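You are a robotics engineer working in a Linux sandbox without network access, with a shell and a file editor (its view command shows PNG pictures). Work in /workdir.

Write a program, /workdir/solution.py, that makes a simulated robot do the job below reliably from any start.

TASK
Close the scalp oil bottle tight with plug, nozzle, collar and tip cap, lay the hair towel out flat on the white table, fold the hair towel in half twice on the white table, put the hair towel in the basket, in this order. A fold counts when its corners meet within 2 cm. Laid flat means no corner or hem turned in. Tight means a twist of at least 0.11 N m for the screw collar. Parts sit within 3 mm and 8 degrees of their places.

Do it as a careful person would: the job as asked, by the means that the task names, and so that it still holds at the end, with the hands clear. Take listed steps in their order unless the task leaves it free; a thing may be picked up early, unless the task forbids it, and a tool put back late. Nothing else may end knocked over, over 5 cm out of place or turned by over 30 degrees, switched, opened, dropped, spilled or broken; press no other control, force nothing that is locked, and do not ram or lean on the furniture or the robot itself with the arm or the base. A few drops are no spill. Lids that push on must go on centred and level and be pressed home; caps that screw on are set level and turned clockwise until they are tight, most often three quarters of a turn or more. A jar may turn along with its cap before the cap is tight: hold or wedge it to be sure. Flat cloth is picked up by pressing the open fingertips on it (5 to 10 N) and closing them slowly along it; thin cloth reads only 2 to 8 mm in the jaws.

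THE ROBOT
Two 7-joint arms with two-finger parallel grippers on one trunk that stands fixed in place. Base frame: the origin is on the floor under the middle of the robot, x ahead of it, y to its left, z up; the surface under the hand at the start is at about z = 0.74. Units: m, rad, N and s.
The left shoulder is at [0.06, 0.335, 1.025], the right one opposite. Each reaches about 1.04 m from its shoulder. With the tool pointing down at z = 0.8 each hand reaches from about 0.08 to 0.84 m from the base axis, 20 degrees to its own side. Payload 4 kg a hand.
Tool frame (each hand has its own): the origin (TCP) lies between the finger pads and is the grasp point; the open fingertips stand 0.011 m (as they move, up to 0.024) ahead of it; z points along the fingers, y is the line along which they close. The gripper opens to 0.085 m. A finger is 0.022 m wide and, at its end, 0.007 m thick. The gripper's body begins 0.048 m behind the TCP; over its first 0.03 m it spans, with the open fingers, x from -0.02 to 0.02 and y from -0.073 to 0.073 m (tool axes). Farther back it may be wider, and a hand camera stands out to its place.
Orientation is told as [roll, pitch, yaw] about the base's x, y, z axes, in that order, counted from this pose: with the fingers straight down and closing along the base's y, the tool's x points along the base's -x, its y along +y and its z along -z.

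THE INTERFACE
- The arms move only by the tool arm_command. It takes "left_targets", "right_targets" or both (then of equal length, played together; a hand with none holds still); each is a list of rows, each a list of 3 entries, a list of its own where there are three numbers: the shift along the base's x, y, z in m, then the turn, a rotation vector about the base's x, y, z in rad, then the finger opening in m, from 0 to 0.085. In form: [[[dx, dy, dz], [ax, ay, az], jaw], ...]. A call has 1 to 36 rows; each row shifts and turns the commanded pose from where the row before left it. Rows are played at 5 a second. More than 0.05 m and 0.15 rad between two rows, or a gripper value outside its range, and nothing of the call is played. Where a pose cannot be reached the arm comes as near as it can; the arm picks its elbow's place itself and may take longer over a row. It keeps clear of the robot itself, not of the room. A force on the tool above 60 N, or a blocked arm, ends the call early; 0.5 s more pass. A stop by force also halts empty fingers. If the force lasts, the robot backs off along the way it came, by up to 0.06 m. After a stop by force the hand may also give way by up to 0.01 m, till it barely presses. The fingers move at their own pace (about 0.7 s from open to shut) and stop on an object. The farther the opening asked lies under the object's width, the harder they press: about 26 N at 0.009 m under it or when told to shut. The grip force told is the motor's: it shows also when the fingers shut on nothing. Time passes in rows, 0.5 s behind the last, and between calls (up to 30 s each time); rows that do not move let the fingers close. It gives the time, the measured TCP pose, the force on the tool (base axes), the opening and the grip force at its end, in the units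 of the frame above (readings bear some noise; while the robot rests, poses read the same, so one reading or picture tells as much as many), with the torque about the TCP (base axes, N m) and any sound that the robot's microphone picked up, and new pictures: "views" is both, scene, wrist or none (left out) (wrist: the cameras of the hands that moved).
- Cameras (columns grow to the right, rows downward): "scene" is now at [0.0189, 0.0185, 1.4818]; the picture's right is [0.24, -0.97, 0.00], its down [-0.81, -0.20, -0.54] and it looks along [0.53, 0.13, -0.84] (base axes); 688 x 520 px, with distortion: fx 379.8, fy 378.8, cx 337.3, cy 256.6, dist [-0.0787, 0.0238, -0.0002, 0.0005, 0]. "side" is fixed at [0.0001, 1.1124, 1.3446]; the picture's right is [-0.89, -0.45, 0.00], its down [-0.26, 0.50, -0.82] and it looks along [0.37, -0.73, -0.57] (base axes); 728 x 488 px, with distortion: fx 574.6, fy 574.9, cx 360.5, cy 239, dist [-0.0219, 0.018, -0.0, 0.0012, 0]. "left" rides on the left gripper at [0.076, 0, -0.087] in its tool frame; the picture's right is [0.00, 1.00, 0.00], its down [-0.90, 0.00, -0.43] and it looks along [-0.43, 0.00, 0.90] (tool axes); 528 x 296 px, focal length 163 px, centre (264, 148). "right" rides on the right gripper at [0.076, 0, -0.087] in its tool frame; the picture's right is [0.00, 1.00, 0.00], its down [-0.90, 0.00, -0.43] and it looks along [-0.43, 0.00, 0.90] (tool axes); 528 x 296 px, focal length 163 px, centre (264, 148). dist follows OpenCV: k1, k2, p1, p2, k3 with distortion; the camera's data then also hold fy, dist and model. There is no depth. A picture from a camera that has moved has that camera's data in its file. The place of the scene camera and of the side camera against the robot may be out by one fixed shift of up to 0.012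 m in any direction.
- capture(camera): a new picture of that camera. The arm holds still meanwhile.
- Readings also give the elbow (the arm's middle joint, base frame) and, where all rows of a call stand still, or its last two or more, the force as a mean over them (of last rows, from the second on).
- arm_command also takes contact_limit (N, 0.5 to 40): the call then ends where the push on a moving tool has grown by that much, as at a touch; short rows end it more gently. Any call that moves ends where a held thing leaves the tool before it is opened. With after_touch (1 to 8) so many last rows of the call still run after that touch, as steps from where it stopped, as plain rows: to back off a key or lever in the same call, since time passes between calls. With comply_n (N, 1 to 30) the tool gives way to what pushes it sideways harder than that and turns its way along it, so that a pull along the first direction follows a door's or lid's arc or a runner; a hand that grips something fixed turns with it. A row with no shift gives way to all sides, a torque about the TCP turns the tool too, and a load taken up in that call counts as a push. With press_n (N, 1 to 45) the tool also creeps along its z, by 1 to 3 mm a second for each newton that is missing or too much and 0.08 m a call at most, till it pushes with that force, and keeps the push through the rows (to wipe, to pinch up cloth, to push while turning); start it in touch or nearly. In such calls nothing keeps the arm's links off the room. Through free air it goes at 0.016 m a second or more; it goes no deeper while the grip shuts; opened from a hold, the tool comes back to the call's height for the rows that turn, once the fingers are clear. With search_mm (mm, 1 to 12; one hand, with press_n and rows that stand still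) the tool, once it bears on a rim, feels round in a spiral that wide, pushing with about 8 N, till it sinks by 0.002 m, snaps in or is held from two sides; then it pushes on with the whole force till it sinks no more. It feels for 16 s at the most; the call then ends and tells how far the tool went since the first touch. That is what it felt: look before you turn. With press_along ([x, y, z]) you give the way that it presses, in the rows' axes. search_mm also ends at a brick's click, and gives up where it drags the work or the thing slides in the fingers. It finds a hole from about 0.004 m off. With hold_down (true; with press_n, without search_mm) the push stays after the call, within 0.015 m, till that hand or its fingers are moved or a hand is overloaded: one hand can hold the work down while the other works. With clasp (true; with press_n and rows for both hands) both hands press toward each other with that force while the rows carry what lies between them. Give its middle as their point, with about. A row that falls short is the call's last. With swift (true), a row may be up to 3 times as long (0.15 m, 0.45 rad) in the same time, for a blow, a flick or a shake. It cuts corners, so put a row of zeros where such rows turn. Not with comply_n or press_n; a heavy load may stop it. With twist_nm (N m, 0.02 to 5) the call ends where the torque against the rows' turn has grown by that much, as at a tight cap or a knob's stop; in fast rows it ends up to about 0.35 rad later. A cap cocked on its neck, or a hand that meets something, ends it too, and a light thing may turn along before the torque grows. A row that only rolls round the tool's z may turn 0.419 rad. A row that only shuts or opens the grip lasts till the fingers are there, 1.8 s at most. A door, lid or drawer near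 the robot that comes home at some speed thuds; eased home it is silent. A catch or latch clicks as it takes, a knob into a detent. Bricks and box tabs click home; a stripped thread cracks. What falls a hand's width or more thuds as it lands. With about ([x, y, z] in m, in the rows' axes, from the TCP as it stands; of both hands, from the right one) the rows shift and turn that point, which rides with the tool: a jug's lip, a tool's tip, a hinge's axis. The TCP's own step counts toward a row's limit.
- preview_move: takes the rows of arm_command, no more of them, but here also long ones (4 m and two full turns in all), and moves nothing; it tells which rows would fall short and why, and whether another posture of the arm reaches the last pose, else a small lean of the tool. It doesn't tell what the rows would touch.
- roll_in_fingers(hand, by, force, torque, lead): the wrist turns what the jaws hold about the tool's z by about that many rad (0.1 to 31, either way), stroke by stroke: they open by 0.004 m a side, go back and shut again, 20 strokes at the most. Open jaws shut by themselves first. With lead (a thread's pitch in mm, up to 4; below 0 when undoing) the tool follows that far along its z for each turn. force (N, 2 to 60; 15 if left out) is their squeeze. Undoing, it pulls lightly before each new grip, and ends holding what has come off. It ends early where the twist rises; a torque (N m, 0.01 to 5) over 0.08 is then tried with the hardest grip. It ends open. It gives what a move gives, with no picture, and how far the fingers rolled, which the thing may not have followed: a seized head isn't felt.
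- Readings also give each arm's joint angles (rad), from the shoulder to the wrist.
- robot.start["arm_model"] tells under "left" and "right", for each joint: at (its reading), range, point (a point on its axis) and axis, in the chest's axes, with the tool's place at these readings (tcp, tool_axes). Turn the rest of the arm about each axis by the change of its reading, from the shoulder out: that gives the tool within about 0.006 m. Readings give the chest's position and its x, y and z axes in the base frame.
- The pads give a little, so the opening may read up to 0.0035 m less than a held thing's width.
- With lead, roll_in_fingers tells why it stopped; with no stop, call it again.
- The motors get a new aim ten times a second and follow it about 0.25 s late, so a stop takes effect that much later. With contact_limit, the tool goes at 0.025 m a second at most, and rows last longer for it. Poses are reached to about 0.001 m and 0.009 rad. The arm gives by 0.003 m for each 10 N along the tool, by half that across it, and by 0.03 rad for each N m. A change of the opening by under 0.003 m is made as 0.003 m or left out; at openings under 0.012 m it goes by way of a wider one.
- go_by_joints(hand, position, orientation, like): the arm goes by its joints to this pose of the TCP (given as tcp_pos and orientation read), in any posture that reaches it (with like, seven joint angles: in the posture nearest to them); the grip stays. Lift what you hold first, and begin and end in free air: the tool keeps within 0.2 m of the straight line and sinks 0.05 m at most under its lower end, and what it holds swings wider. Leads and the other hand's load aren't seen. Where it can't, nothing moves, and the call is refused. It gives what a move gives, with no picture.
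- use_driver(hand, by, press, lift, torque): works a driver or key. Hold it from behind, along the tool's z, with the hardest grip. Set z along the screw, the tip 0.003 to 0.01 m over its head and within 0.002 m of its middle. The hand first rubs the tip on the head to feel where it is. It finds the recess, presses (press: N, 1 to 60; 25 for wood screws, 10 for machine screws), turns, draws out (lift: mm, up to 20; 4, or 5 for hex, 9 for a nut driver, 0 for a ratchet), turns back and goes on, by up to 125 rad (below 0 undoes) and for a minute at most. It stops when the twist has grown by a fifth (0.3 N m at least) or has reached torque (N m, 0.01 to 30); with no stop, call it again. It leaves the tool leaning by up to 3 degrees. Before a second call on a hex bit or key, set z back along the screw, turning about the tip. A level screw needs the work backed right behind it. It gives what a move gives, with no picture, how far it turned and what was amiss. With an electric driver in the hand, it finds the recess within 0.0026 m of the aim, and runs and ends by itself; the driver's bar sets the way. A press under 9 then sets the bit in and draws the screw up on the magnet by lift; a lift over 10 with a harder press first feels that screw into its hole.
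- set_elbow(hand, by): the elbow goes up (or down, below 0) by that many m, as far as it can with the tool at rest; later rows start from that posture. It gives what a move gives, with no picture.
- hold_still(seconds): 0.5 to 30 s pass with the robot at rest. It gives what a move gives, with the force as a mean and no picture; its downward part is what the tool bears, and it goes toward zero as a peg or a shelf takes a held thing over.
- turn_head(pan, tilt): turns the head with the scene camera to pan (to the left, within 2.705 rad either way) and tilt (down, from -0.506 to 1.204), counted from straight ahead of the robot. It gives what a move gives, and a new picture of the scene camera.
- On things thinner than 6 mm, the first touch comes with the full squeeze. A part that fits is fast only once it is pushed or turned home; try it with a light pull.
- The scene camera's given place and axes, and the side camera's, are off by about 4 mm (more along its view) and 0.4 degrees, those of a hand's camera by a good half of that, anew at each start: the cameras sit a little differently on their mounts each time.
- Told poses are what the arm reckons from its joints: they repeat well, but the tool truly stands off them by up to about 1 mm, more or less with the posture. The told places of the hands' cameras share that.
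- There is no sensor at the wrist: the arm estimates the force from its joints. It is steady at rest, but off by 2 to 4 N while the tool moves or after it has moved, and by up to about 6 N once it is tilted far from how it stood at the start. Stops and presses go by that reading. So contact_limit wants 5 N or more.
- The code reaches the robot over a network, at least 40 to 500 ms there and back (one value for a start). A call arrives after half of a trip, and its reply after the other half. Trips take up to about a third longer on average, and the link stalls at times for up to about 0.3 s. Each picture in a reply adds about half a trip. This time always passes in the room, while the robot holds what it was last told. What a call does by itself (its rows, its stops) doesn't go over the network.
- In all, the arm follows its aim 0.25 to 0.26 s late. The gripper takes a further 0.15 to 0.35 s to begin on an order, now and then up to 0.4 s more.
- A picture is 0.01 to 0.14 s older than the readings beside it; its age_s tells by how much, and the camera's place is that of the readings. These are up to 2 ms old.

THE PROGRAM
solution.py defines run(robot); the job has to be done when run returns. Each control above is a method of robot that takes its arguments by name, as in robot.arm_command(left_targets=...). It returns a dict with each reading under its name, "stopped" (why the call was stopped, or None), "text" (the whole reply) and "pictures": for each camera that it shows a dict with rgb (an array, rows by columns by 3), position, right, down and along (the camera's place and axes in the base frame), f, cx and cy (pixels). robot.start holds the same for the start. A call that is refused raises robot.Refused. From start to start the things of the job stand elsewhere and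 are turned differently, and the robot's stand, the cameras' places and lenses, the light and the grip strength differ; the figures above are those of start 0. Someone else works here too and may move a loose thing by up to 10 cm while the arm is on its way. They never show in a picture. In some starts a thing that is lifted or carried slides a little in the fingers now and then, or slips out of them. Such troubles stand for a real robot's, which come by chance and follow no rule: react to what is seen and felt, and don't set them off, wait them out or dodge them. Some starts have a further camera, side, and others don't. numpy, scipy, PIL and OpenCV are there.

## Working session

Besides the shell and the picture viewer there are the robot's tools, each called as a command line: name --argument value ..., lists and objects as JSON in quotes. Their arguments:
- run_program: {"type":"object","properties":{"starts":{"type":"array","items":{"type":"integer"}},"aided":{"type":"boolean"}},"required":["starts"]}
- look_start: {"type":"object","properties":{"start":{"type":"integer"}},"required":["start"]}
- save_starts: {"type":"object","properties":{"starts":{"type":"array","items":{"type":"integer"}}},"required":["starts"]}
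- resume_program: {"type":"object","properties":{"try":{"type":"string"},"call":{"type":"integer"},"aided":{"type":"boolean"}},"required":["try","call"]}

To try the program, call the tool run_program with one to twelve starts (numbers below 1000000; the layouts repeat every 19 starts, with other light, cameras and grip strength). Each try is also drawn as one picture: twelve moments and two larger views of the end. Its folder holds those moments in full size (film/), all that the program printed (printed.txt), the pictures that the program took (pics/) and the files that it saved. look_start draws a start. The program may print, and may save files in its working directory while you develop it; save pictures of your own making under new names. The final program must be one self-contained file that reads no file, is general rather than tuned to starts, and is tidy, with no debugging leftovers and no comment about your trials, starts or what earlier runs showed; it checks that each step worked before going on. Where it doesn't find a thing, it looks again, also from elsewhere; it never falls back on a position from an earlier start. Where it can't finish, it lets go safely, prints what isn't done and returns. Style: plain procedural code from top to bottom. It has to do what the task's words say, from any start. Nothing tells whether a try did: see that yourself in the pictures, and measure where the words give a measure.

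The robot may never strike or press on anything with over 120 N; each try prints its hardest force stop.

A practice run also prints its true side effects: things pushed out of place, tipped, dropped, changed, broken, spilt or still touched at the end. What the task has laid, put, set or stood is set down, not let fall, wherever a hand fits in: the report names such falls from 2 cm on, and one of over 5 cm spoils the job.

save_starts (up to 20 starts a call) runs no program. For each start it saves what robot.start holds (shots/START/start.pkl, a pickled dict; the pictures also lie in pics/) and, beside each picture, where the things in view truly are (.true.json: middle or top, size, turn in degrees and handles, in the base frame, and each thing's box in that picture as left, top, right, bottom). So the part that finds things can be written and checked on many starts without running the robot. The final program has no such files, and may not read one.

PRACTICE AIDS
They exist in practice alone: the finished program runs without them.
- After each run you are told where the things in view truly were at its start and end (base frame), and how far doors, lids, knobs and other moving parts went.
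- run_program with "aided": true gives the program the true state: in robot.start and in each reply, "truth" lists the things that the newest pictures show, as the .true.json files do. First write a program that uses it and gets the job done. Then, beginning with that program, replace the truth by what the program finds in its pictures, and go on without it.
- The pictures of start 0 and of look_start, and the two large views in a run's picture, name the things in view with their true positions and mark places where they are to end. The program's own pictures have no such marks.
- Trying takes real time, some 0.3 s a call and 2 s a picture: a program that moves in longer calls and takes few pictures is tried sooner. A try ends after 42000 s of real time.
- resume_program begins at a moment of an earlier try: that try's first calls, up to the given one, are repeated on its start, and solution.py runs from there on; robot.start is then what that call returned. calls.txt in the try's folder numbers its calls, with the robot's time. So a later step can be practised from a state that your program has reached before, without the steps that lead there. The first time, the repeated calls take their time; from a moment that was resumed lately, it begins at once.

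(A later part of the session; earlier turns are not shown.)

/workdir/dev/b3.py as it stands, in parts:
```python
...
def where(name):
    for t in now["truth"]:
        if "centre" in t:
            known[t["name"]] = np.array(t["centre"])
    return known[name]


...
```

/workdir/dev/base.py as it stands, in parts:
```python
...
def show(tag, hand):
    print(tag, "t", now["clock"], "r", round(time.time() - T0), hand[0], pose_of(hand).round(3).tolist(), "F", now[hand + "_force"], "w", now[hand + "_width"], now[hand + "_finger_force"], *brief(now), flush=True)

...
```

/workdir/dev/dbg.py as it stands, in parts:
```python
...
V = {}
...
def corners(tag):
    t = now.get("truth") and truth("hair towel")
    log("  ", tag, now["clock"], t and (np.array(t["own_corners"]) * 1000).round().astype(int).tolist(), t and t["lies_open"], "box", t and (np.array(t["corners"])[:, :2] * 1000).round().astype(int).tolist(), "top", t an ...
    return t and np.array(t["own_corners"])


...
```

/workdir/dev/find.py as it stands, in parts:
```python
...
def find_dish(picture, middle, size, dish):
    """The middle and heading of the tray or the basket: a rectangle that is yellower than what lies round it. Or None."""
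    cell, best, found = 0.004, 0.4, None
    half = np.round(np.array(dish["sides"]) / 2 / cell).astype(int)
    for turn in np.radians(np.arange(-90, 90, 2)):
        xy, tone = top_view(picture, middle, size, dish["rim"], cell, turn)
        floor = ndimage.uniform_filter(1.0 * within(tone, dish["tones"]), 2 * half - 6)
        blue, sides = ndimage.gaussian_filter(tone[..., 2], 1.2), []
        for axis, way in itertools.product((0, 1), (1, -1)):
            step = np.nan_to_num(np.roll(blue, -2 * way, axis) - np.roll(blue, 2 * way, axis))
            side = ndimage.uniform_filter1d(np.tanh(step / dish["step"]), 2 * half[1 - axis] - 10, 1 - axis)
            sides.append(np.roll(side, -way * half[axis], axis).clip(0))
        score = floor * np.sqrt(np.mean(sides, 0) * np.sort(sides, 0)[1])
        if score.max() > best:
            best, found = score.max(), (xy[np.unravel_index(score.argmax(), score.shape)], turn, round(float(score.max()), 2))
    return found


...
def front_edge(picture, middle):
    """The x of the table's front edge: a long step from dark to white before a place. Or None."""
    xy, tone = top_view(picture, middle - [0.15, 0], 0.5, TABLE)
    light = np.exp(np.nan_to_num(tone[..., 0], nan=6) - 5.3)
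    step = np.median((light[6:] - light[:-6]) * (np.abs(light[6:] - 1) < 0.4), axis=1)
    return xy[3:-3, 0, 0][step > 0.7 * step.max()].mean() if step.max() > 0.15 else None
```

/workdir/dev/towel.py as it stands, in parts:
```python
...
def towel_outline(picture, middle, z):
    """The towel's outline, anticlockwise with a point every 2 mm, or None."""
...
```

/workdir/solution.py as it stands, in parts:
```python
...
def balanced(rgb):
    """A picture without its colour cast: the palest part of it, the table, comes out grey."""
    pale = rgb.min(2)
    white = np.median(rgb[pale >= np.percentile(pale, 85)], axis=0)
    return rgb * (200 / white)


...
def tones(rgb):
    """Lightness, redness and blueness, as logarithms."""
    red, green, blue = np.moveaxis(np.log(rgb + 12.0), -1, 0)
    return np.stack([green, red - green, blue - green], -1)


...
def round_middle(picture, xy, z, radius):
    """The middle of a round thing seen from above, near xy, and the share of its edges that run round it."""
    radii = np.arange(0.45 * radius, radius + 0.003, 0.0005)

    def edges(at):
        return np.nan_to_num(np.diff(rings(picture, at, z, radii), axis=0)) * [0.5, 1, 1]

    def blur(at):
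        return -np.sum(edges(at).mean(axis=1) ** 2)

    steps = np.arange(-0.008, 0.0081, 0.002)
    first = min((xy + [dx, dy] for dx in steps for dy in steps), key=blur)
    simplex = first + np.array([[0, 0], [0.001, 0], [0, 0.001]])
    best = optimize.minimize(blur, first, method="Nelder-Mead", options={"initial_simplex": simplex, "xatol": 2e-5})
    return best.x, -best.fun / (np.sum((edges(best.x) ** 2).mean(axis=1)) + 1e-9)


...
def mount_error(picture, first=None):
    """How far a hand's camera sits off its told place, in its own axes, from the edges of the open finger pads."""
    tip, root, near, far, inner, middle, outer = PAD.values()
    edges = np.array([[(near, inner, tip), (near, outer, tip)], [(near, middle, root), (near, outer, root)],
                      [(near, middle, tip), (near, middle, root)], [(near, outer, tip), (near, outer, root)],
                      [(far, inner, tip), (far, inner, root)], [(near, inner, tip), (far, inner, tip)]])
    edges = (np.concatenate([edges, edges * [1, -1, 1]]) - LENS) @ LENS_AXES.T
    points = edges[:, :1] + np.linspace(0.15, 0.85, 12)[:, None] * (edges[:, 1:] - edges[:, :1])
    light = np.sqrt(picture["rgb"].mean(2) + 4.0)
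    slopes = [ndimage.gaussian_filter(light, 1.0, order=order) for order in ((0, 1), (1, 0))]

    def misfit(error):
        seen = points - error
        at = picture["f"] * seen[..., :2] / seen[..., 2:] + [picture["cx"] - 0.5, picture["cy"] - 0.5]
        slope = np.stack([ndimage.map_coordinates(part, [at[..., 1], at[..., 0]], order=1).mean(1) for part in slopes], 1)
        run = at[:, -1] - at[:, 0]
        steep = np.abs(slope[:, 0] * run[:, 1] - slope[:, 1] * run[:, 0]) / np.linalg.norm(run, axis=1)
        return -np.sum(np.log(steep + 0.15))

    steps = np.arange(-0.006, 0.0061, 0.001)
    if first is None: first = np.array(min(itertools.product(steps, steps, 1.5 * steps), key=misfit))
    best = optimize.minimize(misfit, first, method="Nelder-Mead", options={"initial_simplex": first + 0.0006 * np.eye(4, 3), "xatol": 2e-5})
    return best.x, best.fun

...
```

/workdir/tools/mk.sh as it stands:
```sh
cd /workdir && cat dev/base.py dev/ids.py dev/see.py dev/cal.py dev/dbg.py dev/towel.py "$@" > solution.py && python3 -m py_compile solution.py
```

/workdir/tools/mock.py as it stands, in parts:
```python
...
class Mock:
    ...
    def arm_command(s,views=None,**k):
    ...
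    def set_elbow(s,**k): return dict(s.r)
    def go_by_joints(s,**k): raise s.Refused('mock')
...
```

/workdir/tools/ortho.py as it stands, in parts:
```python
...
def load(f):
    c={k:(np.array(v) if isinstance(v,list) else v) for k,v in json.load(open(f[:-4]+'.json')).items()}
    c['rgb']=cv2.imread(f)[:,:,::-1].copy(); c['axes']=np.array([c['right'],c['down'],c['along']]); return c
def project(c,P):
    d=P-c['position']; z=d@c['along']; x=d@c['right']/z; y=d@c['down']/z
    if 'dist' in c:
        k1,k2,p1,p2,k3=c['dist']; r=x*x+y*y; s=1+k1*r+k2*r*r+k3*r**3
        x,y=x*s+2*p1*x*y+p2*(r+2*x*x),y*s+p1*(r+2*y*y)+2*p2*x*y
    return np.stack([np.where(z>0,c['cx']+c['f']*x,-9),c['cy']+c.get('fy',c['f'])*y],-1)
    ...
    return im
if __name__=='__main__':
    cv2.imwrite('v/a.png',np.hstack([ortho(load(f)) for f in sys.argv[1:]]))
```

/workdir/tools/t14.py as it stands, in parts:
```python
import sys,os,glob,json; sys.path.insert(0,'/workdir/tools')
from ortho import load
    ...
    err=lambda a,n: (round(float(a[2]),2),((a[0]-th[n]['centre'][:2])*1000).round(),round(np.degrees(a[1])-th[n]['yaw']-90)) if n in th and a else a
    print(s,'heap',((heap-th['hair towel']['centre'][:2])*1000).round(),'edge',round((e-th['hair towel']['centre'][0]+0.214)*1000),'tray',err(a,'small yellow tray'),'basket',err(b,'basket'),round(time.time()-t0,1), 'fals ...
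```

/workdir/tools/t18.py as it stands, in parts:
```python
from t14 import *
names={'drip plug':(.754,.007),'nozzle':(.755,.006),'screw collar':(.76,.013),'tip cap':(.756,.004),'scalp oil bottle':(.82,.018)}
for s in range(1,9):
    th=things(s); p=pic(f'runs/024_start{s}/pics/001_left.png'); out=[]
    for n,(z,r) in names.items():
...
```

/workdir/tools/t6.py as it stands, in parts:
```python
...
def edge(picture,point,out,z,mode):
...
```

```bash
cd /workdir
cat > dev/s1.py <<'E'
"""Closes the scalp oil bottle, then lays the hair towel out flat, folds it twice and puts it in the basket.

Places are in the base frame, in m and rad. The left hand fits the bottle's parts while the right one holds the bottle.
The towel is taken up and trailed out until it lies flat; each fold is aimed at the corners that the hands' cameras see.
"""
import itertools

import cv2
import numpy as np
from scipy import ndimage, optimize
from scipy.spatial.transform import Rotation

HANDS = ("left", "right")
SHOULDER = {"left": np.array([0.06, 0.335, 1.025]), "right": np.array([0.06, -0.335, 1.025])}
DOWN = np.diag([-1.0, 1.0, -1.0])
OPEN = 0.085
LENS = np.array([0.076, 0.0, -0.087])
LENS_AXES = np.array([[0.0, 1.0, 0.0], [-0.903, 0.0, -0.43], [-0.43, 0.0, 0.903]])

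TABLE, TRAY_FLOOR, CLEAR = 0.74, 0.744, 0.93
CELL = 0.002

# Tones are limits of lightness, redness and blueness. Step is how much yellower a dish is than the table.
TRAY = {"sides": (0.22, 0.13), "rim": 0.748, "step": 0.3, "tones": [(4.6, 6), (-0.05, 0.22), (-1, -0.2)]}
BASKET = {"sides": (0.31, 0.23), "rim": 0.785, "step": 0.05, "tones": [(4.8, 6), (-0.05, 0.1), (-0.25, 0.03)]}

# Width is what the fingers grip, tips is how high over the thing's foot they end, and seat is how high over the bottle's
# foot a part's foot sits. Disc and ring are the height and radius of its coloured face and of its sharpest round edge.
RED, GREEN = [(3, 6), (0.5, 3), (-0.6, 0.3)], [(4, 6), (-2, -0.2), (-1.2, -0.2)]
BLACK, PALE = [(2, 4.55), (-0.2, 0.4), (-0.8, 0.3)], [(4.6, 6), (-0.15, 0.2), (-0.35, 0.2)]
AMBER = [(4.3, 6), (0.19, 0.5), (-1.2, -0.3)]
ROUND = {
    "bottle": dict(width=0.042, tips=0.04, seat=0.0, height=0.1, disc=(0.072, 0.021), ring=(0.1, 0.0105), tones=AMBER),
    "plug": dict(width=0.011, tips=0.011, seat=0.091, height=0.019, disc=(0.01, 0.01), ring=(0.01, 0.01), tones=RED),
    "nozzle": dict(width=0.017, tips=0.004, seat=0.102, height=0.038, disc=(0.005, 0.01), ring=(0.002, 0.011), tones=PALE),
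    "collar": dict(width=0.03, tips=0.008, seat=0.0895, height=0.019, disc=(0.015, 0.015), ring=(0.019, 0.015), tones=BLACK),
    "cap": dict(width=0.014, tips=0.0075, seat=0.131, height=0.016, disc=(0.012, 0.007), ring=(0.016, 0.007), tones=GREEN),
    "closed bottle": dict(width=0.03, tips=0.094, seat=0.0, height=0.147, disc=(0.105, 0.015), ring=(0.1085, 0.015), tones=BLACK),
}
PARTS = ("plug", "nozzle", "collar", "cap")

# The towel's sides, and how far from a side hem the fingers pinch and how much of the cloth stays beyond them.
LONG, SHORT = 0.454, 0.297
SLANT = np.arctan2(SHORT, LONG)
INSET, FLAP = 0.027, 0.035

now = {}
place = {}
jaws = {"left": OPEN, "right": OPEN}
stretch = {"left": 0.722, "right": 0.722}
mounts = {"left": np.zeros(3), "right": np.zeros(3)}


# Geometry

def rot(vector):
    return Rotation.from_rotvec(vector).as_matrix()


def unit(vector):
    return np.asarray(vector, float) / (np.linalg.norm(vector) + 1e-12)


def heading(vector):
    return float(np.arctan2(vector[1], vector[0]))


def toward(angle):
    return np.array([np.cos(angle), np.sin(angle)])


def across(vector):
    return np.array([-vector[1], vector[0]])


def spun(vector, angle):
    return rot([0, 0, angle])[:2, :2] @ vector


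def nearest_turn(angle, wanted, period=2 * np.pi):
    return angle + period * np.round((wanted - angle) / period)


def least_gap(points, others):
    return np.linalg.norm(np.reshape(points, (-1, 1, 2)) - np.reshape(others, (-1, 2)), axis=2).min(initial=1.0)


def at_height(xy, z):
    return np.concatenate([xy, np.full((*xy.shape[:-1], 1), z)], -1)


def grid(middle, size, cell=CELL, turn=0.0):
    steps = np.arange(-size / 2, size / 2, cell)
    return middle + steps[:, None, None] * toward(turn) + steps[:, None] * across(toward(turn))


# Pictures

def balanced(rgb):
    """A picture without its colour cast: the palest part of it, the table, comes out grey."""
    pale = rgb.min(2)
    white = np.median(rgb[pale >= np.percentile(pale, 85)], axis=0)
    return rgb * (200 / white)


def mount_error(picture):
    """How far a hand's camera sits off its told place, in its own axes, from the edges of the open finger pads."""
    tip, root, near, far, inner, middle, outer = 0.0098, -0.0246, 0.0098, -0.0095, 0.0423, 0.0454, 0.0506
    edges = np.array([[(near, inner, tip), (near, outer, tip)], [(near, middle, root), (near, outer, root)],
                      [(near, middle, tip), (near, middle, root)], [(near, outer, tip), (near, outer, root)],
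                      [(far, inner, tip), (far, inner, root)], [(near, inner, tip), (far, inner, tip)]])
    edges = (np.concatenate([edges, edges * [1, -1, 1]]) - LENS) @ LENS_AXES.T
    points = edges[:, :1] + np.linspace(0.15, 0.85, 12)[:, None] * (edges[:, 1:] - edges[:, :1])
    light = np.sqrt(picture["rgb"].mean(2) + 4.0)
    slopes = [ndimage.gaussian_filter(light, 1.0, order=order) for order in ((0, 1), (1, 0))]

    def misfit(error):
        seen = points - error
        at = picture["f"] * seen[..., :2] / seen[..., 2:] + [picture["cx"] - 0.5, picture["cy"] - 0.5]
        slope = np.stack([ndimage.map_coordinates(part, [at[..., 1], at[..., 0]], order=1).mean(1) for part in slopes], 1)
        along = at[:, -1] - at[:, 0]
        steep = np.abs(slope[:, 0] * along[:, 1] - slope[:, 1] * along[:, 0]) / np.linalg.norm(along, axis=1)
        return -np.sum(np.log(steep + 0.15))

    steps = np.arange(-0.006, 0.0061, 0.001)
    return refined(misfit, np.array(min(itertools.product(steps, steps, 1.5 * steps), key=misfit)))


def refined(misfit, first):
    simplex = first + 0.0006 * np.eye(len(first) + 1, len(first))
    return optimize.minimize(misfit, first, method="Nelder-Mead", options={"initial_simplex": simplex, "xatol": 2e-5}).x


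def sample(picture, xy, z):
    """The colours that a hand's camera shows at places of one height; NaN where it doesn't show them."""
    seen = (at_height(xy, z) - picture["position"]) @ picture["axes"].T
    scale = picture["f"] / np.where(seen[..., 2] > 0.01, seen[..., 2], np.nan)
    at = np.nan_to_num([picture["cy"] + scale * seen[..., 1] - 0.5, picture["cx"] + scale * seen[..., 0] - 0.5], nan=-9)
    return np.stack([ndimage.map_coordinates(picture["rgb"][..., i], at, float, order=1, cval=np.nan) for i in range(3)], -1)


def tones(rgb):
    """Lightness, redness and blueness, as logarithms."""
    red, green, blue = np.moveaxis(np.log(rgb + 12.0), -1, 0)
    return np.stack([green, red - green, blue - green], -1)


def within(tone, limits):
    low, high = np.transpose(limits)
    return ((low < tone) & (tone < high)).all(-1)


def front_edge(picture, behind):
    """The x of the table's front edge: a long step from dark to white before a place. Or None."""
    xy = grid(behind - [0.15, 0], 0.5)
    light = np.nan_to_num(sample(picture, xy, TABLE)[..., 1] / 200, nan=2)
    step = np.median((light[6:] - light[:-6]) * (np.abs(light[6:] - 1) < 0.4), axis=1)
    return xy[3:-3, 0, 0][step > 0.7 * step.max()].mean() if step.max() > 0.15 else None


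def find_dish(picture, dish, middle, size):
    """The middle and heading of the tray or the basket: a rectangle that is yellower than what lies round it. Or None."""
    cell, best, found = 0.004, 0.42, None
    half = np.round(np.array(dish["sides"]) / 2 / cell).astype(int)
    for turn in np.radians(np.arange(-90, 90, 2)):
        xy = grid(middle, size, cell, turn)
        tone = tones(sample(picture, xy, dish["rim"]))
        floor = ndimage.uniform_filter(1.0 * within(tone, dish["tones"]), 2 * half - 6)
        blue, sides = ndimage.gaussian_filter(tone[..., 2], 1.2), []
        for axis, way in itertools.product((0, 1), (1, -1)):
            step = np.nan_to_num(np.roll(blue, -2 * way, axis) - np.roll(blue, 2 * way, axis))
            side = ndimage.uniform_filter1d(np.tanh(step / dish["step"]), 2 * half[1 - axis] - 10, 1 - axis)
            sides.append(np.roll(side, -way * half[axis], axis).clip(0))
        score = floor * np.sqrt(np.mean(sides, 0) * np.sort(sides, 0)[1])
        if score.max() > best:
            best, found = score.max(), (xy[np.unravel_index(score.argmax(), score.shape)], turn)
    log("   dish", dish["sides"], found, round(best, 2))
    return found


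def find_round(picture, thing, foot, middle, size):
    """The place of the bottle or a part: a disc of its size and colour with another colour round it. Or None."""
    z, radius = thing["disc"]
    xy = grid(middle, size, 0.001)
    own = 1.0 * within(tones(sample(picture, xy, foot + z)), thing["tones"])
    apart = np.linalg.norm(grid(np.zeros(2), 0.07, 0.001), axis=2) - radius
    disc, round_it = apart < 0, (apart > 0.003) & (apart < 0.01)
    score = cv2.filter2D(own, -1, disc / disc.sum() - round_it / round_it.sum())
    log("   round", thing["width"], round(score.max(), 2), xy[np.unravel_index(score.argmax(), score.shape)].round(4))
    return xy[np.unravel_index(score.argmax(), score.shape)] if score.max() > 0.4 else None


def round_middle(picture, thing, foot, near):
    """The middle of a round thing seen from straight above, and the share of its edges that run round it."""
    z, radius = thing["ring"]
    rings = np.arange(0.45 * radius, radius + 0.003, 0.0005)[:, None, None] * toward(np.arange(48) * np.pi / 24).T

    def edges(xy):
        return np.nan_to_num(np.diff(tones(sample(picture, xy + rings, foot + z)), axis=0)) * [0.5, 1, 1]

    def blur(xy):
        return -np.sum(edges(xy).mean(axis=1) ** 2)

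    best = refined(blur, min(grid(near, 0.012, 0.0015).reshape(-1, 2), key=blur))
    return best, -blur(best) / (np.sum((edges(best) ** 2).mean(axis=1)) + 1e-9)
E
cat > tools/t21.py <<'E'
import sys,os,glob,json,time; sys.path.insert(0,'/workdir/tools')
from ortho import load
LOGS=[]
def log(*a): LOGS.append(a)
exec(open('/workdir/dev/s1.py').read())
def things(s):
    th={}
    for f in glob.glob(f'/workdir/shots/{s%19}/pics/*.true.json'):
        for t in json.load(open(f))['things']: th[t['name']]=t
    return th
M={}
def pic(f):
    p=load(f); p['rgb']=balanced(p['rgb'])
    g=f[:f.rindex('/')]+'/000_'+f.split('_')[-1]
    if g not in M: q=load(g); q['rgb']=balanced(q['rgb']); M[g]=mount_error(q)
    p['position']=p['position']+M[g]@p['axes']
    return p
N={'bottle':'scalp oil bottle','plug':'drip plug','nozzle':'nozzle','collar':'screw collar','cap':'tip cap'}
if __name__=='__main__':
  for s in range(1,9):
    th=things(s); p=pic(f'runs/024_start{s}/pics/001_left.png'); tray=np.array(th['small yellow tray']['centre'][:2]); out=[]
    for n in N:
        xy=find_round(p,ROUND[n],TRAY_FLOOR,tray,0.32); out.append('%s %.2f %s'%(n,LOGS[-1][2],((LOGS[-1][3]-th[N[n]]['centre'][:2])*1000).round().astype(int)))
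    print(s,*out)
    out=[]; used=set()
    for f in sorted(glob.glob(f'runs/024_start{s}/pics/*_left.png'))[2:]:
        p=load(f); c=p['position']
        for n in N:
            if np.linalg.norm(c[:2]-th[N[n]]['centre'][:2])<0.004 and abs(c[2]-0.15-(0.844 if n=='bottle' else 0.754))<0.004:
                p=pic(f); xy=find_round(p,ROUND[n],TRAY_FLOOR,c[:2],0.2); sc=LOGS[-1][2]
                if xy is None: out.append('%s %.2f NONE'%(n,sc)); continue
                m,sh=round_middle(p,ROUND[n],TRAY_FLOOR,xy); out.append('%s %.2f/%.2f %s'%(n[:3],sc,sh,((m-th[N[n]]['centre'][:2])*1000).round(1)))
    print('    ',*out)
    spot=np.array(th['hair towel']['centre'][:2])+[0.136-0.29,0.008+0.17]; out=[]; k=0
    fs=[f for f in sorted(glob.glob(f'runs/024_start{s}/pics/*_left.png'))[2:] if np.linalg.norm(load(f)['position'][:2]-spot)<0.012 and load(f)['position'][2]>0.985]
    for f,n in zip(fs,['bottle']*2+['plug']*2+['nozzle']*2+['collar']*2+['closed bottle']):
        p=pic(f); foot=TABLE+ROUND[n]['seat']; xy=find_round(p,ROUND[n],foot,spot,0.2); sc=LOGS[-1][2]
        m,sh=round_middle(p,ROUND[n],foot,xy if xy is not None else p['position'][:2]); out.append('%s %.2f/%.2f %s'%(n[:3],sc,sh,((m-p['position'][:2])*1000).round(1)))
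    print('    stack',*out)
E
python3 tools/t21.py
```

```text
1 bottle 0.86 [1 1] plug 0.83 [1 0] nozzle 1.00 [1 0] collar 0.97 [3 0] cap 0.67 [2 0]
     bot 0.80/0.56 [1.5 0.7] bot 0.82/0.47 [0.3 1. ] bot 0.82/0.62 [0.8 0.4] plu 0.94/0.88 [1.7 0.8] plu 0.93/0.89 [1.7 0.1] plu 0.95/0.89 [1.7 0.7] noz 1.00/0.84 [1.7 0.5] noz 1.00/0.85 [ 1.6 -0.1] noz 1.00/0.86 [1.9 0.7] col 0.96/0.76 [ 2.2 -0.3] col 0.96/0.70 [ 1.7 -0.1] col 0.97/0.76 [ 1.9 -0.4] cap 0.80/0.90 [2.1 0.8] cap 0.79/0.90 [1.2 0.3] cap 0.80/0.91 [1.9 0.7]
    stack bot 0.77/0.51 [ 1.7 -1.2] bot 0.79/0.56 [-0.3  0.8] plu 0.99/0.84 [ 2.2 -2.2] plu 1.00/0.87 [-0.   0.2] noz 0.69/0.23 [-14.3 -27. ] noz 0.72/0.16 [-10.5 -32.1] col 0.42/0.08 [  6.6 -41.2] col 0.63/0.08 [-56.8 -15.3] clo 0.60/0.09 [-56.6 -15.2]
2 bottle 0.82 [1 0] plug 0.82 [ 1 -1] nozzle 1.00 [2 0] collar 0.97 [2 0] cap 0.73 [ 3 -1]
     bot 0.78/0.62 [0.7 0.1] bot 0.85/0.62 [ 1.4 -0.2] bot 0.86/0.63 [ 1.1 -0.1] plu 0.92/0.90 [ 0.9 -0.7] plu 0.93/0.89 [ 1.5 -0.5] noz 1.00/0.81 [ 1.  -0.8] noz 1.00/0.85 [ 1.2 -0.4] col 0.95/0.75 [ 0.2 -0.2] col 0.93/0.76 [-0.1 -0.2] cap 0.80/0.92 [ 0.7 -0.6] cap 0.80/0.89 [ 0.8 -0.5]
    stack bot 0.74/0.53 [0.5 0.7] bot 0.75/0.44 [ 0.5 -0.9] plu 1.00/0.74 [-1.2 -0.4] plu 1.00/0.82 [ 0.5 -0.2] noz 0.76/0.13 [  3.1 -98.3] noz 0.75/0.89 [ 0.1 -0.3] col 0.73/0.19 [-95.7  28.2] col 0.63/0.11 [-68.  -20.7] clo 0.59/0.24 [-94.   30.2]
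3 bottle 0.68 [-1  0] plug 0.69 [-2  0] nozzle 0.99 [-2  1] collar 0.96 [0 0] cap 0.58 [0 1]
     bot 0.77/0.75 [-0.1 -1. ] bot 0.78/0.81 [-0.7  0.2] bot 0.80/0.80 [-0.6 -0.5] plu 0.85/0.92 [ 0.2 -0.2] plu 0.84/0.94 [-0.5 -0.2] plu 0.83/0.93 [ 0.2 -0.4] col 0.94/0.81 [ 0.3 -0.7] col 0.78/0.75 [-0.4 -0.7] col 0.94/0.80 [ 0.7 -0.6] cap 0.73/0.95 [ 0.4 -0.2] cap 0.76/0.94 [-0.2  0.1] cap 0.76/0.95 [0.2 0.2]
    stack bot 0.79/0.70 [ 2.3 -0.1] bot 0.77/0.80 [-1.3 -1.6] plu 0.95/0.91 [ 0.8 -0.1] plu 0.99/0.92 [0.7 0.1] noz 0.76/0.28 [ -8.6 -35.3] noz 0.77/0.28 [-10.3 -36.1] col 0.39/0.88 [0.  0.4] col 0.58/0.11 [-55.3 -22. ] clo 0.57/0.09 [-56.4 -23.3]
4 bottle 0.83 [0 0] plug 0.75 [1 1] nozzle 1.00 [1 1] collar 0.95 [1 1] cap 0.65 [ 1 -2]
     bot 0.79/0.76 [-0.6 -0.8] bot 0.86/0.70 [ 0.5 -0.8] bot 0.86/0.78 [-0.4 -0.3] plu 0.86/0.90 [ 0.1 -0.1] plu 0.88/0.90 [-0.  -0.2] noz 0.99/0.86 [ 0.2 -0.3] noz 0.98/0.89 [ 0.1 -0.2] col 0.92/0.75 [-0.3 -0.1] col 0.90/0.76 [-0.4 -0.1] cap 0.77/0.92 [-0.  -0.9] cap 0.78/0.92 [ 0.  -0.4]
    stack bot 0.66/0.63 [-1.7 -1.8] bot 0.75/0.66 [-2.1 -0.1] plu 0.96/0.86 [-1.3 -2.4] plu 0.98/0.85 [-0.4  0.9] noz 0.78/0.18 [ -1.1 -95.3] noz 0.76/0.93 [-0.5  0.6] col 0.41/0.24 [-17.3   6.9] col 0.81/0.26 [105.  105.1] clo 0.57/0.44 [93.7 95. ]
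5 bottle 0.84 [0 0] plug 0.77 [ 0 -2] nozzle 1.00 [1 0] collar 0.97 [ 2 -1] cap 0.63 [ 1 -2]
     bot 0.72/0.82 [ 0.  -0.1] bot 0.70/0.67 [ 0.5 -0.3] bot 0.83/0.63 [ 0.4 -0. ] plu 0.91/0.93 [-0.8  1.6] plu 0.91/0.93 [-1.  2.] plu 0.91/0.93 [-0.7  1.7] noz 1.00/0.91 [-0.8  1.4] noz 1.00/0.89 [-0.7  1.5] noz 1.00/0.94 [-0.8  1.2] col 0.96/0.89 [-0.9  1.6] col 0.96/0.81 [-0.9  2.1] col 0.94/0.87 [-0.8  1.7] cap 0.78/0.95 [-1.2  2.1] cap 0.78/0.92 [-0.9  2. ] cap 0.78/0.94 [-1.1  2.2]
    stack
6 bottle 0.76 [1 0] plug 0.85 [0 1] nozzle 1.00 [0 1] collar 0.96 [2 2] cap 0.79 [1 1]
     bot 0.72/0.58 [0.7 0.7] bot 0.81/0.67 [0.6 0.3] bot 0.83/0.63 [0.8 0.4] plu 0.90/0.87 [0.2 0.8] plu 0.91/0.86 [-0.  1.] noz 1.00/0.74 [-0.2  0.3] noz 1.00/0.78 [0.3 0.7] col 0.92/0.59 [0.  0.7] col 0.91/0.56 [0.3 0.6] cap 0.80/0.91 [0.2 0.7] cap 0.82/0.89 [0.2 0.8]
    stack bot 0.82/0.41 [ 2.6 -0. ] bot 0.77/0.50 [-0.7 -3.2] plu 1.00/0.68 [ 1.6 -0.6] plu 1.00/0.68 [ 0.5 -3.5] noz 0.81/0.13 [ -7.2 -35.7] noz 0.74/0.13 [ -8.9 -38.2] col 0.42/0.17 [-13.5   8.4] col 0.56/0.12 [-50.6  20.8] clo 0.59/0.10 [-53.   17.3]
7 bottle 0.81 [-1 -2] plug 0.82 [-1  0] nozzle 1.00 [-1 -1] collar 0.96 [0 0] cap 0.56 [-1 -2]
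     bot 0.69/0.61 [-1.   0.1] bot 0.71/0.65 [-1.   0.1] bot 0.76/0.65 [-1.5  0.5] plu 0.94/0.91 [-1.  -0.4] plu 0.94/0.93 [-0.7  1.6] plu 0.94/0.92 [-0.3  0.2] noz 0.95/0.85 [-0.3 -0.8] noz 0.95/0.85 [-1.  -0.6] noz 0.94/0.86 [ 0.  -0.6] col 0.93/0.74 [-0.6  0.6] col 0.93/0.84 [-0.8 -0.4] cap 0.76/0.87 [-2.2  0.4] cap 0.77/0.86 [-0.1  0.2] cap 0.73/0.88 [-1.  -0.3]
    stack bot 0.73/0.63 [1.3 1.9] bot 0.84/0.64 [ 2.6 -3.5] plu 0.98/0.78 [2.6 2.7] plu 0.99/0.85 [ 1.5 -2.1] noz 0.81/0.18 [  2.9 -91.7] noz 0.75/0.90 [ 3.6 -2. ] col 0.69/0.32 [-91.9  60.3] col 0.71/0.28 [-91.   57.8] clo 0.69/0.26 [-92.5  58.6]
8 bottle 0.77 [-1  0] plug 0.82 [-1  0] nozzle 1.00 [ 0 -1] collar 0.97 [1 0] cap 0.63 [2 0]
     bot 0.78/0.64 [-0.4 -0.3] bot 0.79/0.75 [-0.7 -0.6] bot 0.80/0.74 [-0.6 -0.4] plu 0.92/0.92 [-0.4  0.2] plu 0.92/0.90 [-0.6  0.2] noz 1.00/0.90 [-0.  -0.4] noz 1.00/0.87 [-0.1 -0.6] col 0.96/0.81 [-0.1 -0.1] col 0.96/0.80 [-0.2  0. ] cap 0.80/0.94 [-0.3  0.3] cap 0.80/0.92 [-0.1  0.3]
    stack bot 0.76/0.67 [1.5 0.1] bot 0.78/0.68 [ 0.5 -1. ] plu 0.97/0.81 [ 1.  -1.1] plu 0.97/0.87 [-0.3 -0.2] noz 0.80/0.21 [ -9.7 -36. ] noz 0.81/0.20 [ -9.7 -36.1] col 0.40/0.82 [-0.2 -0.5] col 0.52/0.10 [-54.9 -25.5] clo 0.54/0.09 [-55.2 -25.6]
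```

```bash
cd /workdir; python3 - <<'E'
s=open('dev/s1.py').read()
s=s.replace('''disc=(0.105, 0.015), ring=(0.1085, 0.015), tones=BLACK),''','''disc=(0.143, 0.007), ring=(0.1085, 0.015), tones=GREEN),''')
s=s.replace('''    own = 1.0 * within(tones(sample(picture, xy, foot + z)), thing["tones"])
''','''    before_fingers = dict(picture, rgb=picture["rgb"][:round(picture["cy"] + 0.08 * picture["f"])])
    own = 1.0 * within(tones(sample(before_fingers, xy, foot + z)), thing["tones"])
''')
open('dev/s1.py','w').write(s)
E
cat > dev/s2.py <<'E'


# Moving the hands

def note(reply):
    """Keeps a reply's readings, and puts the hands' cameras where they truly sit."""
    now.update(reply)
    now["pictures"] = {hand: dict(picture) for hand, picture in (reply.get("pictures") or {}).items() if hand in HANDS}
    for hand, picture in now["pictures"].items():
        picture["rgb"] = balanced(picture["rgb"])
        picture["axes"] = np.array([picture["right"], picture["down"], picture["along"]])
        picture["position"] = picture["position"] + mounts[hand] @ picture["axes"]
    watch(reply)
    return now


def tcp(hand):
    return np.array(now[hand + "_tcp_pos"], float)


def width(hand):
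    return now[hand + "_width"]


def holds(hand):
    return not jaws[hand] and width(hand) > 0.0015


def tool_axes(pose):
    """A pose is x, y, z, the yaw of the upright tool, and its lean about the base's x and y."""
    return rot([pose[4], pose[5], 0]) @ rot([0, 0, pose[3]]) @ DOWN


def easy_yaw(hand, xy):
    """The yaw at which the last joint stands in the middle of its range."""
    return heading(np.asarray(xy[:2]) - SHOULDER[hand][:2]) - np.pi


def pose_of(hand):
    axes = Rotation.from_euler("xyz", now[hand + "_orientation"]).as_matrix() @ DOWN
    lean = np.cross([0, 0, -1], axes[:, 2])
    lean = unit(lean) * np.arctan2(np.linalg.norm(lean), -axes[2, 2])
    wound = now[hand + "_joint angles"][6] * (-1 if hand == "left" else 1)
    yaw = nearest_turn(heading(-(rot(-lean) @ axes)[:, 0]), easy_yaw(hand, tcp(hand)) + wound)
    return np.array([*tcp(hand), yaw, lean[0], lean[1]])


def reachable(hand, pose):
    upper, fore, wrist = 0.421, 0.314, 0.31
    fingers = tool_axes(pose)[:, 2]
    line = pose[:3] - wrist * fingers - SHOULDER[hand]
    span = np.linalg.norm(line)
    if not 0.252 < span < stretch[hand]:
        return False
    line /= span
    along = (upper ** 2 - fore ** 2 + span ** 2) / (2 * span)
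    elbow = along * line + np.sqrt(upper ** 2 - along ** 2) * unit(np.array([0, 0, 1]) - line[2] * line)
    return (span * line - elbow) @ fingers / fore > np.cos(1.8)


def upright(xy, z, yaw):
    return np.array([xy[0], xy[1], z, yaw, 0, 0])


def shifted(pose, dx=0.0, dy=0.0, dz=0.0):
    return pose + np.array([dx, dy, dz, 0, 0, 0])


def pose_at(hand, point, yaw=None):
    """The pose at a point, leaning from or to the shoulder no more than the reach asks for."""
    out = toward(easy_yaw(hand, point) + np.pi)
    yaw = easy_yaw(hand, point) if yaw is None else yaw
    way = 1 if np.linalg.norm(np.add(point, [0, 0, 0.31]) - SHOULDER[hand]) > 0.26 else -1
    for angle in way * np.arange(0, 1.6, 0.02):
        pose = np.array([*point, yaw, angle * out[1], -angle * out[0]])
        if reachable(hand, pose):
            break
    return pose


def level_pose(hand, point, yaw):
    """The pose at a point with both fingertips at one height: it leans only about the line along which they close."""
    out = easy_yaw(hand, point) + np.pi
    way = nearest_turn(yaw, out, np.pi)
    for lean in sorted(np.arange(-0.3, 0.62, 0.02), key=abs):
        twist = np.sign(out - way) * np.clip(2 * lean, 0, min(abs(out - way), 0.25))
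        x, y = toward(way + twist)
        pose = np.array([*point, yaw + twist, lean * y, -lean * x])
        if reachable(hand, pose):
            return pose
    return pose_at(hand, point, yaw)


def raised(hand):
    here = pose_of(hand)
    return pose_at(hand, (*here[:2], max(here[2], CLEAR)), here[3])


def aside(hand):
    return pose_at(hand, (0.46, place["towel"][1] + (0.36 if hand == "left" else -0.36), 1.02))


def row(first, second, jaw):
    turn = Rotation.from_matrix(tool_axes(second) @ tool_axes(first).T).as_rotvec()
    return [(second - first)[:3].tolist(), turn.tolist(), float(jaw)]


def still(jaw, count=1):
    return [[[0, 0, 0], [0, 0, 0], float(jaw)] for _ in range(count)]


def play(robot, rows, views="none", **options):
    count = len(next(iter(rows.values())))
    for first in range(0, count, 36):
        part = {hand + "_targets": own[first:first + 36] for hand, own in rows.items()}
        note(robot.arm_command(**part, views=views, **options))
        jaws.update({hand: own[first:first + 36][-1][2] for hand, own in rows.items()})
        if now["stopped"]:
            break
    return now


def travel(robot, paths, step=0.045, jaw=None, **options):
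    """Takes each hand through its list of poses; the hands pass their n-th poses together."""
    at = {hand: pose_of(hand) for hand in paths}
    rows = {hand: [] for hand in paths}
    for leg in zip(*paths.values()):
        goals = dict(zip(paths, leg))
        need = max(max(np.linalg.norm(goals[hand][:3] - at[hand][:3]) / step,
                       np.linalg.norm(goals[hand][3:] - at[hand][3:]) / 0.135) for hand in paths)
        for hand in paths:
            poses = np.linspace(at[hand], goals[hand], max(1, int(np.ceil(need))) + 1)
            rows[hand] += [row(a, b, jaws[hand] if jaw is None else jaw) for a, b in zip(poses, poses[1:])]
        at = goals
    play(robot, rows, **options)
    shortfall(at, options)
    return now


def move(robot, hand, *poses, **options):
    return travel(robot, {hand: poses}, **options)


def twisted(hand):
    return abs(now[hand + "_joint angles"][2]) > 1.2 or now[hand + "_joint angles"][1] < -0.2


def straighten(robot, hand, pose):
    """Takes a free hand to a pose by the joints, with the elbow over the line from shoulder to wrist."""
    way, easy = -1 if hand == "left" else 1, easy_yaw(hand, pose)
    like = [way * (easy + np.pi), 0.4, 0.0, 1.4, 0.0, 1.35, way * (pose[3] - easy)]
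    orientation = Rotation.from_matrix(tool_axes(pose) @ DOWN).as_euler("xyz")
    try:
        note(robot.go_by_joints(hand=hand, position=pose[:3].tolist(), orientation=orientation.tolist(), like=like))
        show("straightened", hand)
    except robot.Refused as refusal:
        print("The", hand, "arm keeps its posture:", refusal)


def swing_elbow(robot, hand, by):
    try:
        note(robot.set_elbow(hand=hand, by=by))
        log("elbow", now[hand + "_elbow"])
    except robot.Refused as refusal:
        print("The", hand, "elbow stays where it is:", refusal)


def look(robot, poses):
    """Lifts the free hands, takes them to poses and gives their cameras' pictures."""
    travel(robot, {hand: [raised(hand), pose] for hand, pose in poses.items()}, jaw=OPEN, views="wrist")
    astray = [hand for hand in HANDS[::-1] if hand in poses and (twisted(hand) or np.linalg.norm(tcp(hand) - poses[hand][:3]) > 0.05)]
    for hand in astray:
        straighten(robot, hand, poses[hand])
    if astray:
        play(robot, {hand: still(OPEN) for hand in poses}, views="wrist")
    return now["pictures"]


# Finding things

def survey(robot):
    """Finds the towel, the table's edge, the tray and the basket from high above, and picks the places to work at."""
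    for hand, picture in note(robot.start)["pictures"].items():
        mounts[hand] = mount_error(picture)
    for x, y in ((0.5, 0.28), (0.58, 0.4), (0.42, 0.18)):
        poses = {"left": pose_at("left", (x, y, 1.16), -np.pi), "right": pose_at("right", (x, y - 0.48, 1.14), -np.pi)}
        for hand in filter(twisted, HANDS):
            straighten(robot, hand, poses[hand])
        pictures = look(robot, poses)
        heap = towel_outline(pictures["left"], np.array([x, y - 0.1]), TABLE + 0.02)
        if heap is None:
            continue
        edge = front_edge(pictures["left"], heap.mean(0))
        tray = find_dish(pictures["left"], TRAY, heap.mean(0) + [0, 0.3], 0.8)
        basket = find_dish(pictures["right"], BASKET, heap.mean(0) - [0, 0.3], 0.8)
        if edge and tray and basket:
            place.update(heap=heap, edge=edge, tray=tray, basket=basket, towel=np.array([edge + 0.25, basket[0][1] + 0.327]))
            return True
    return False


def foot_at(xy):
    middle, turn = place["tray"]
    return TRAY_FLOOR if (np.abs(spun(xy - middle, -turn)) < np.array(TRAY["sides"]) / 2).all() else TABLE


def search(robot, names):
    """Looks over the tray and, where that isn't enough, round it. Notes where the things stand, or None."""
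    place.update(dict.fromkeys(names))
    for offset in ((0, 0), (-0.07, -0.14), (0.08, -0.1), (-0.03, 0.12)):
        middle = place["tray"][0] + offset
        picture = look(robot, {"left": pose_at("left", (middle[0] - 0.04, middle[1], 0.96), -np.pi)})["left"]
        for name in names:
            if place[name] is None:
                place[name] = find_round(picture, ROUND[name], TRAY_FLOOR, middle, 0.3)
        if all(place[name] is not None for name in names):
            return True
    return False


def look_down(robot, xy, z, yaw):
    """The left camera's picture from 0.15 m straight above a point."""
    here, pose = pose_of("left"), upright(xy + LENS[0] * toward(yaw), z + 0.15 + LENS[2], yaw)
    far = np.linalg.norm(here[:2] - pose[:2]) > 0.02 or abs(here[3] - yaw) > 0.1
    over = [upright(here, max(here[2], CLEAR), here[3]), upright(pose, CLEAR, yaw)] if far else []
    return move(robot, "left", *over, pose, jaw=0.05, views="wrist")["pictures"]["left"]


def clear_yaw(name):
    """The yaw at which the left hand keeps clear of the bottle and the other parts while it looks at a thing and grips it."""
    others = [place[other] for other in PARTS if other != name and place[other] is not None]

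    def room(yaw):
        ahead, side = toward(yaw), across(toward(yaw))
        hand = [along * ahead + way * half * side for along, half in ((LENS[0], 0.06), (0, 0.06), (-LENS[0], 0.04)) for way in (-1, 0, 1)]
        fingers = [way * (ROUND[name]["width"] / 2 + 0.013) * side for way in (-1, 1)]
        return min(least_gap(place[name] + hand, place["bottle"]) - 0.04, least_gap(place[name] + fingers, others) - 0.025, 0.025)

    return max(place["yaw"] + np.arange(0, 4.5, 0.2), key=room) if name in PARTS else place["yaw"]


def locate(robot, name):
    """Measures an upright thing from straight above, following it if it has moved. Gives the hand's yaw, or None."""
    thing = ROUND[name]
    for _ in range(5):
        if place[name] is None and not search(robot, [name]):
            break
        guess, foot, yaw = place[name], foot_at(place[name]), clear_yaw(name)
        picture = look_down(robot, guess, foot + thing["ring"][0], yaw)
        place[name] = find_round(picture, thing, foot, guess, 0.2)
        if place[name] is not None and np.linalg.norm(place[name] - guess) < 0.006:
            place[name], share = round_middle(picture, thing, foot, place[name])
            measured(name, place[name], share)
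            if share > 0.3:
                return yaw
    return None
E
cat > dev/s3.py <<'E'


# The bottle

def tips_ahead(opening):
    """How far the fingertips stand ahead of the TCP at an opening."""
    return float(np.interp(opening, [0, 0.015, 0.03, 0.05, 0.06, OPEN], [0.024, 0.0238, 0.023, 0.0205, 0.019, 0.011]))


def grip_height(name):
    """The height of the TCP over the foot of a held thing."""
    return ROUND[name]["tips"] + tips_ahead(ROUND[name]["width"])


def has(hand, name):
    return holds(hand) and abs(width(hand) - ROUND[name]["width"]) < 0.0045


def release(robot, name):
    play(robot, {"left": still(ROUND[name]["width"] + 0.016)})
    move(robot, "left", raised("left"), step=0.03)


def pick(robot, name):
    """Grips a thing from above with the left hand and lifts it just clear of the tray's rim."""
    for _ in range(3):
        yaw = locate(robot, name)
        if yaw is None:
            break
        xy, z = place[name], foot_at(place[name]) + grip_height(name)
        move(robot, "left", upright(xy, tcp("left")[2], yaw), upright(xy, z + 0.008, yaw), step=0.025, jaw=ROUND[name]["width"] + 0.018)
        if not now["stopped"]:
            move(robot, "left", upright(xy, z, yaw))
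            play(robot, {"left": still(0)})
            show("gripped " + name, "left")
        if has("left", name):
            move(robot, "left", upright(xy, TRAY_FLOOR + grip_height(name) + 0.013, yaw), step=0.004)
            if has("left", name):
                return True
        release(robot, name)
    return False


def set_down(robot, name, xy):
    """Lowers the held thing till it stands, and lets it go."""
    z, yaw = foot_at(xy) + grip_height(name), pose_of("left")[3]
    move(robot, "left", upright(xy, z + 0.004, yaw), step=0.01)
    move(robot, "left", upright(xy, z - 0.002, yaw), step=0.003, contact_limit=6)
    release(robot, name)
    place[name] = xy


def carry_bottle(robot, name, goal):
    """Carries the bottle low over the table to a place, round the parts and the towel."""
    others = [place[part] for part in PARTS if place[part] is not None] + list(place["heap"][::10])
    for _ in range(3):
        if not pick(robot, name):
            break
        start = place[name]

        def merit(via):
            way = np.vstack([np.linspace(start, via, 20), np.linspace(via, goal, 20)])
            return min(least_gap(way, others), 0.055) - 0.05 * (np.linalg.norm(via - start) + np.linalg.norm(goal - via))

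        via = max(grid((start + goal) / 2, 0.2, 0.02).reshape(-1, 2), key=merit)
        z, yaw = pose_of("left")[2:4]
        move(robot, "left", upright(via, z, yaw), upright(goal, z, yaw), step=0.02)
        if has("left", name) and not now["stopped"]:
            set_down(robot, name, goal)
            return True
        set_down(robot, name, tcp("left")[:2])
    return False


def holding_poses():
    """The right hand's pose round the bottle, nearly level, and the pose from which it gets there."""
    way, lean = toward(place["yaw"]), np.radians(85)
    hold = np.array([*(place["bottle"] - 0.006 * way), TABLE + 0.048, place["yaw"] + np.pi, lean * way[1], -lean * way[0]])
    return hold, shifted(hold, *(-0.09 * way))


def hold_bottle(robot):
    """Grips the bottle's body from the side with the right hand."""
    for _ in range(3):
        if locate(robot, "bottle") is None:
            break
        back = holding_poses()[1]
        move(robot, "right", shifted(back, dz=0.12), back, jaw=OPEN)
        seen = place["bottle"]
        if locate(robot, "bottle") is not None and np.linalg.norm(place["bottle"] - seen) < 0.01:
            move(robot, "right", holding_poses()[0], step=0.02)
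            play(robot, {"right": still(0)})
            show("holding", "right")
            if has("right", "bottle"):
                return True
            play(robot, {"right": still(OPEN)})
        move(robot, "right", back, shifted(back, dz=0.12))
    return False


def top_is(robot, name):
    """Whether the held bottle shows this part on top; notes where its axis stands."""
    thing = ROUND[name]
    foot, (z, radius) = TABLE + thing["seat"], thing["disc"]
    picture = look_down(robot, place["bottle"], foot + thing["ring"][0], place["yaw"])
    middle, share = round_middle(picture, thing, foot, place["bottle"])
    coloured = within(tones(sample(picture, middle + 0.8 * radius * toward(np.arange(24) * np.pi / 12).T, foot + z)), thing["tones"]).mean()
    measured("top " + name, middle, share, coloured)
    if share > 0.3:
        place["bottle"] = middle
    return share > 0.3 and coloured > 0.4


def set_on_bottle(robot, name):
    """Lowers the held part onto the bottle, and feels for its seat where it doesn't sink in by itself."""
    lead_in = {"plug": 0.0075, "nozzle": 0.003, "collar": 0.0095, "cap": 0.0075}[name]
    home, neck, yaw = TABLE + ROUND[name]["seat"] + grip_height(name), place["bottle"] + V["miss"].get(name, 0), place["yaw"]
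    over = home + (0.06 if name == "collar" else 0.018)
    move(robot, "left", raised("left"), upright(neck, max(CLEAR, over), yaw), upright(neck, over + 0.005, yaw), step=0.035)
    if not has("left", name):
        return False
    move(robot, "left", upright(neck, over, yaw))
    move(robot, "left", upright(neck, home - 0.002, yaw), step=0.004, contact_limit=6)
    show("touch %.1f" % (1000 * (tcp("left")[2] - home)), "left")
    play(robot, {"left": still(0, 3)}, press_n=9)
    show("light %.1f" % (1000 * (tcp("left")[2] - home)), "left")
    if tcp("left")[2] > home + lead_in:
        play(robot, {"left": still(0, 4)}, press_n=12, search_mm=4)
        show("search %.1f" % (1000 * (tcp("left")[2] - home)), "left")
    return has("left", name) and tcp("left")[2] < home + lead_in


def press_home(robot, name):
    """Presses the held plug or cap till it snaps, if need be with the shut fingertips on its top."""
    snapped = "snap" in play(robot, {"left": still(0, 8)}, press_n=26)["text"]
    show("pressed %.1f" % (1000 * (tcp("left")[2] - TABLE - ROUND[name]["seat"] - grip_height(name))), "left")
    release(robot, name)
    if snapped and not V["thumb"]:
        return True
    top = upright(place["bottle"], TABLE + ROUND[name]["seat"] + ROUND[name]["height"] + tips_ahead(0), place["yaw"])
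    play(robot, {"left": still(0)})
    move(robot, "left", shifted(top, dz=0.012), step=0.02)
    move(robot, "left", top, step=0.004, contact_limit=6)
    snapped = "snap" in play(robot, {"left": still(0, 10)}, press_n=45)["text"]
    gap = tcp("left")[2] - top[2]
    show("thumb %.1f" % (1000 * gap), "left")
    move(robot, "left", raised("left"), step=0.02)
    return snapped or gap < 0.0015


def screw_tight(robot, name):
    """Turns the collar clockwise till it stands the twist asked for."""
    for _ in range(4):
        tight = "rose to the torque" in note(robot.roll_in_fingers(hand="left", by=14.0, force=15, torque=0.2, lead=3))["text"]
        show("rolled %.1f" % (1000 * (tcp("left")[2] - TABLE - ROUND[name]["seat"] - grip_height(name))), "left")
        if tight:
            break
    release(robot, name)
    return tight


def fit(robot, name):
    """Takes a part from where it stands, puts it on the held bottle and makes it fast."""
    for _ in range(3):
        if not pick(robot, name):
            break
        if set_on_bottle(robot, name):
            fast = {"plug": press_home, "collar": screw_tight, "cap": press_home}.get(name)
            if fast is None:
                release(robot, name)
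            if (fast is None or fast(robot, name)) and top_is(robot, name):
                place[name] = None
                return True
            break
        if holds("left"):
            move(robot, "left", raised("left"), upright(place[name], CLEAR, clear_yaw(name)), step=0.035)
            set_down(robot, name, place[name])
        else:
            place[name] = None
        top_is(robot, ("bottle", *PARTS)[PARTS.index(name)])
    return False


def close_bottle(robot):
    """Closes the bottle where both hands reach it, between the towel and the tray, and stands it back in its place."""
    if not search(robot, ("bottle", *PARTS)):
        print("The bottle or one of its parts is not to be seen.")
        return False
    home = place["bottle"]
    spot = np.array([place["edge"] + 0.07, place["towel"][1] + 0.203])
    place["yaw"] = heading(spot - SHOULDER["right"][:2]) - 2 * np.pi
    if not (carry_bottle(robot, "bottle", spot) and hold_bottle(robot)):
        return False
    top_is(robot, "bottle")
    closed = all(fit(robot, name) for name in PARTS)
    back = holding_poses()[1]
    play(robot, {"right": still(OPEN)})
    move(robot, "right", back, shifted(back, dz=0.12), aside("right"))
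    place["closed bottle"] = place["bottle"]
    return closed and carry_bottle(robot, "closed bottle", home)
E
```

```text
(no output)
```

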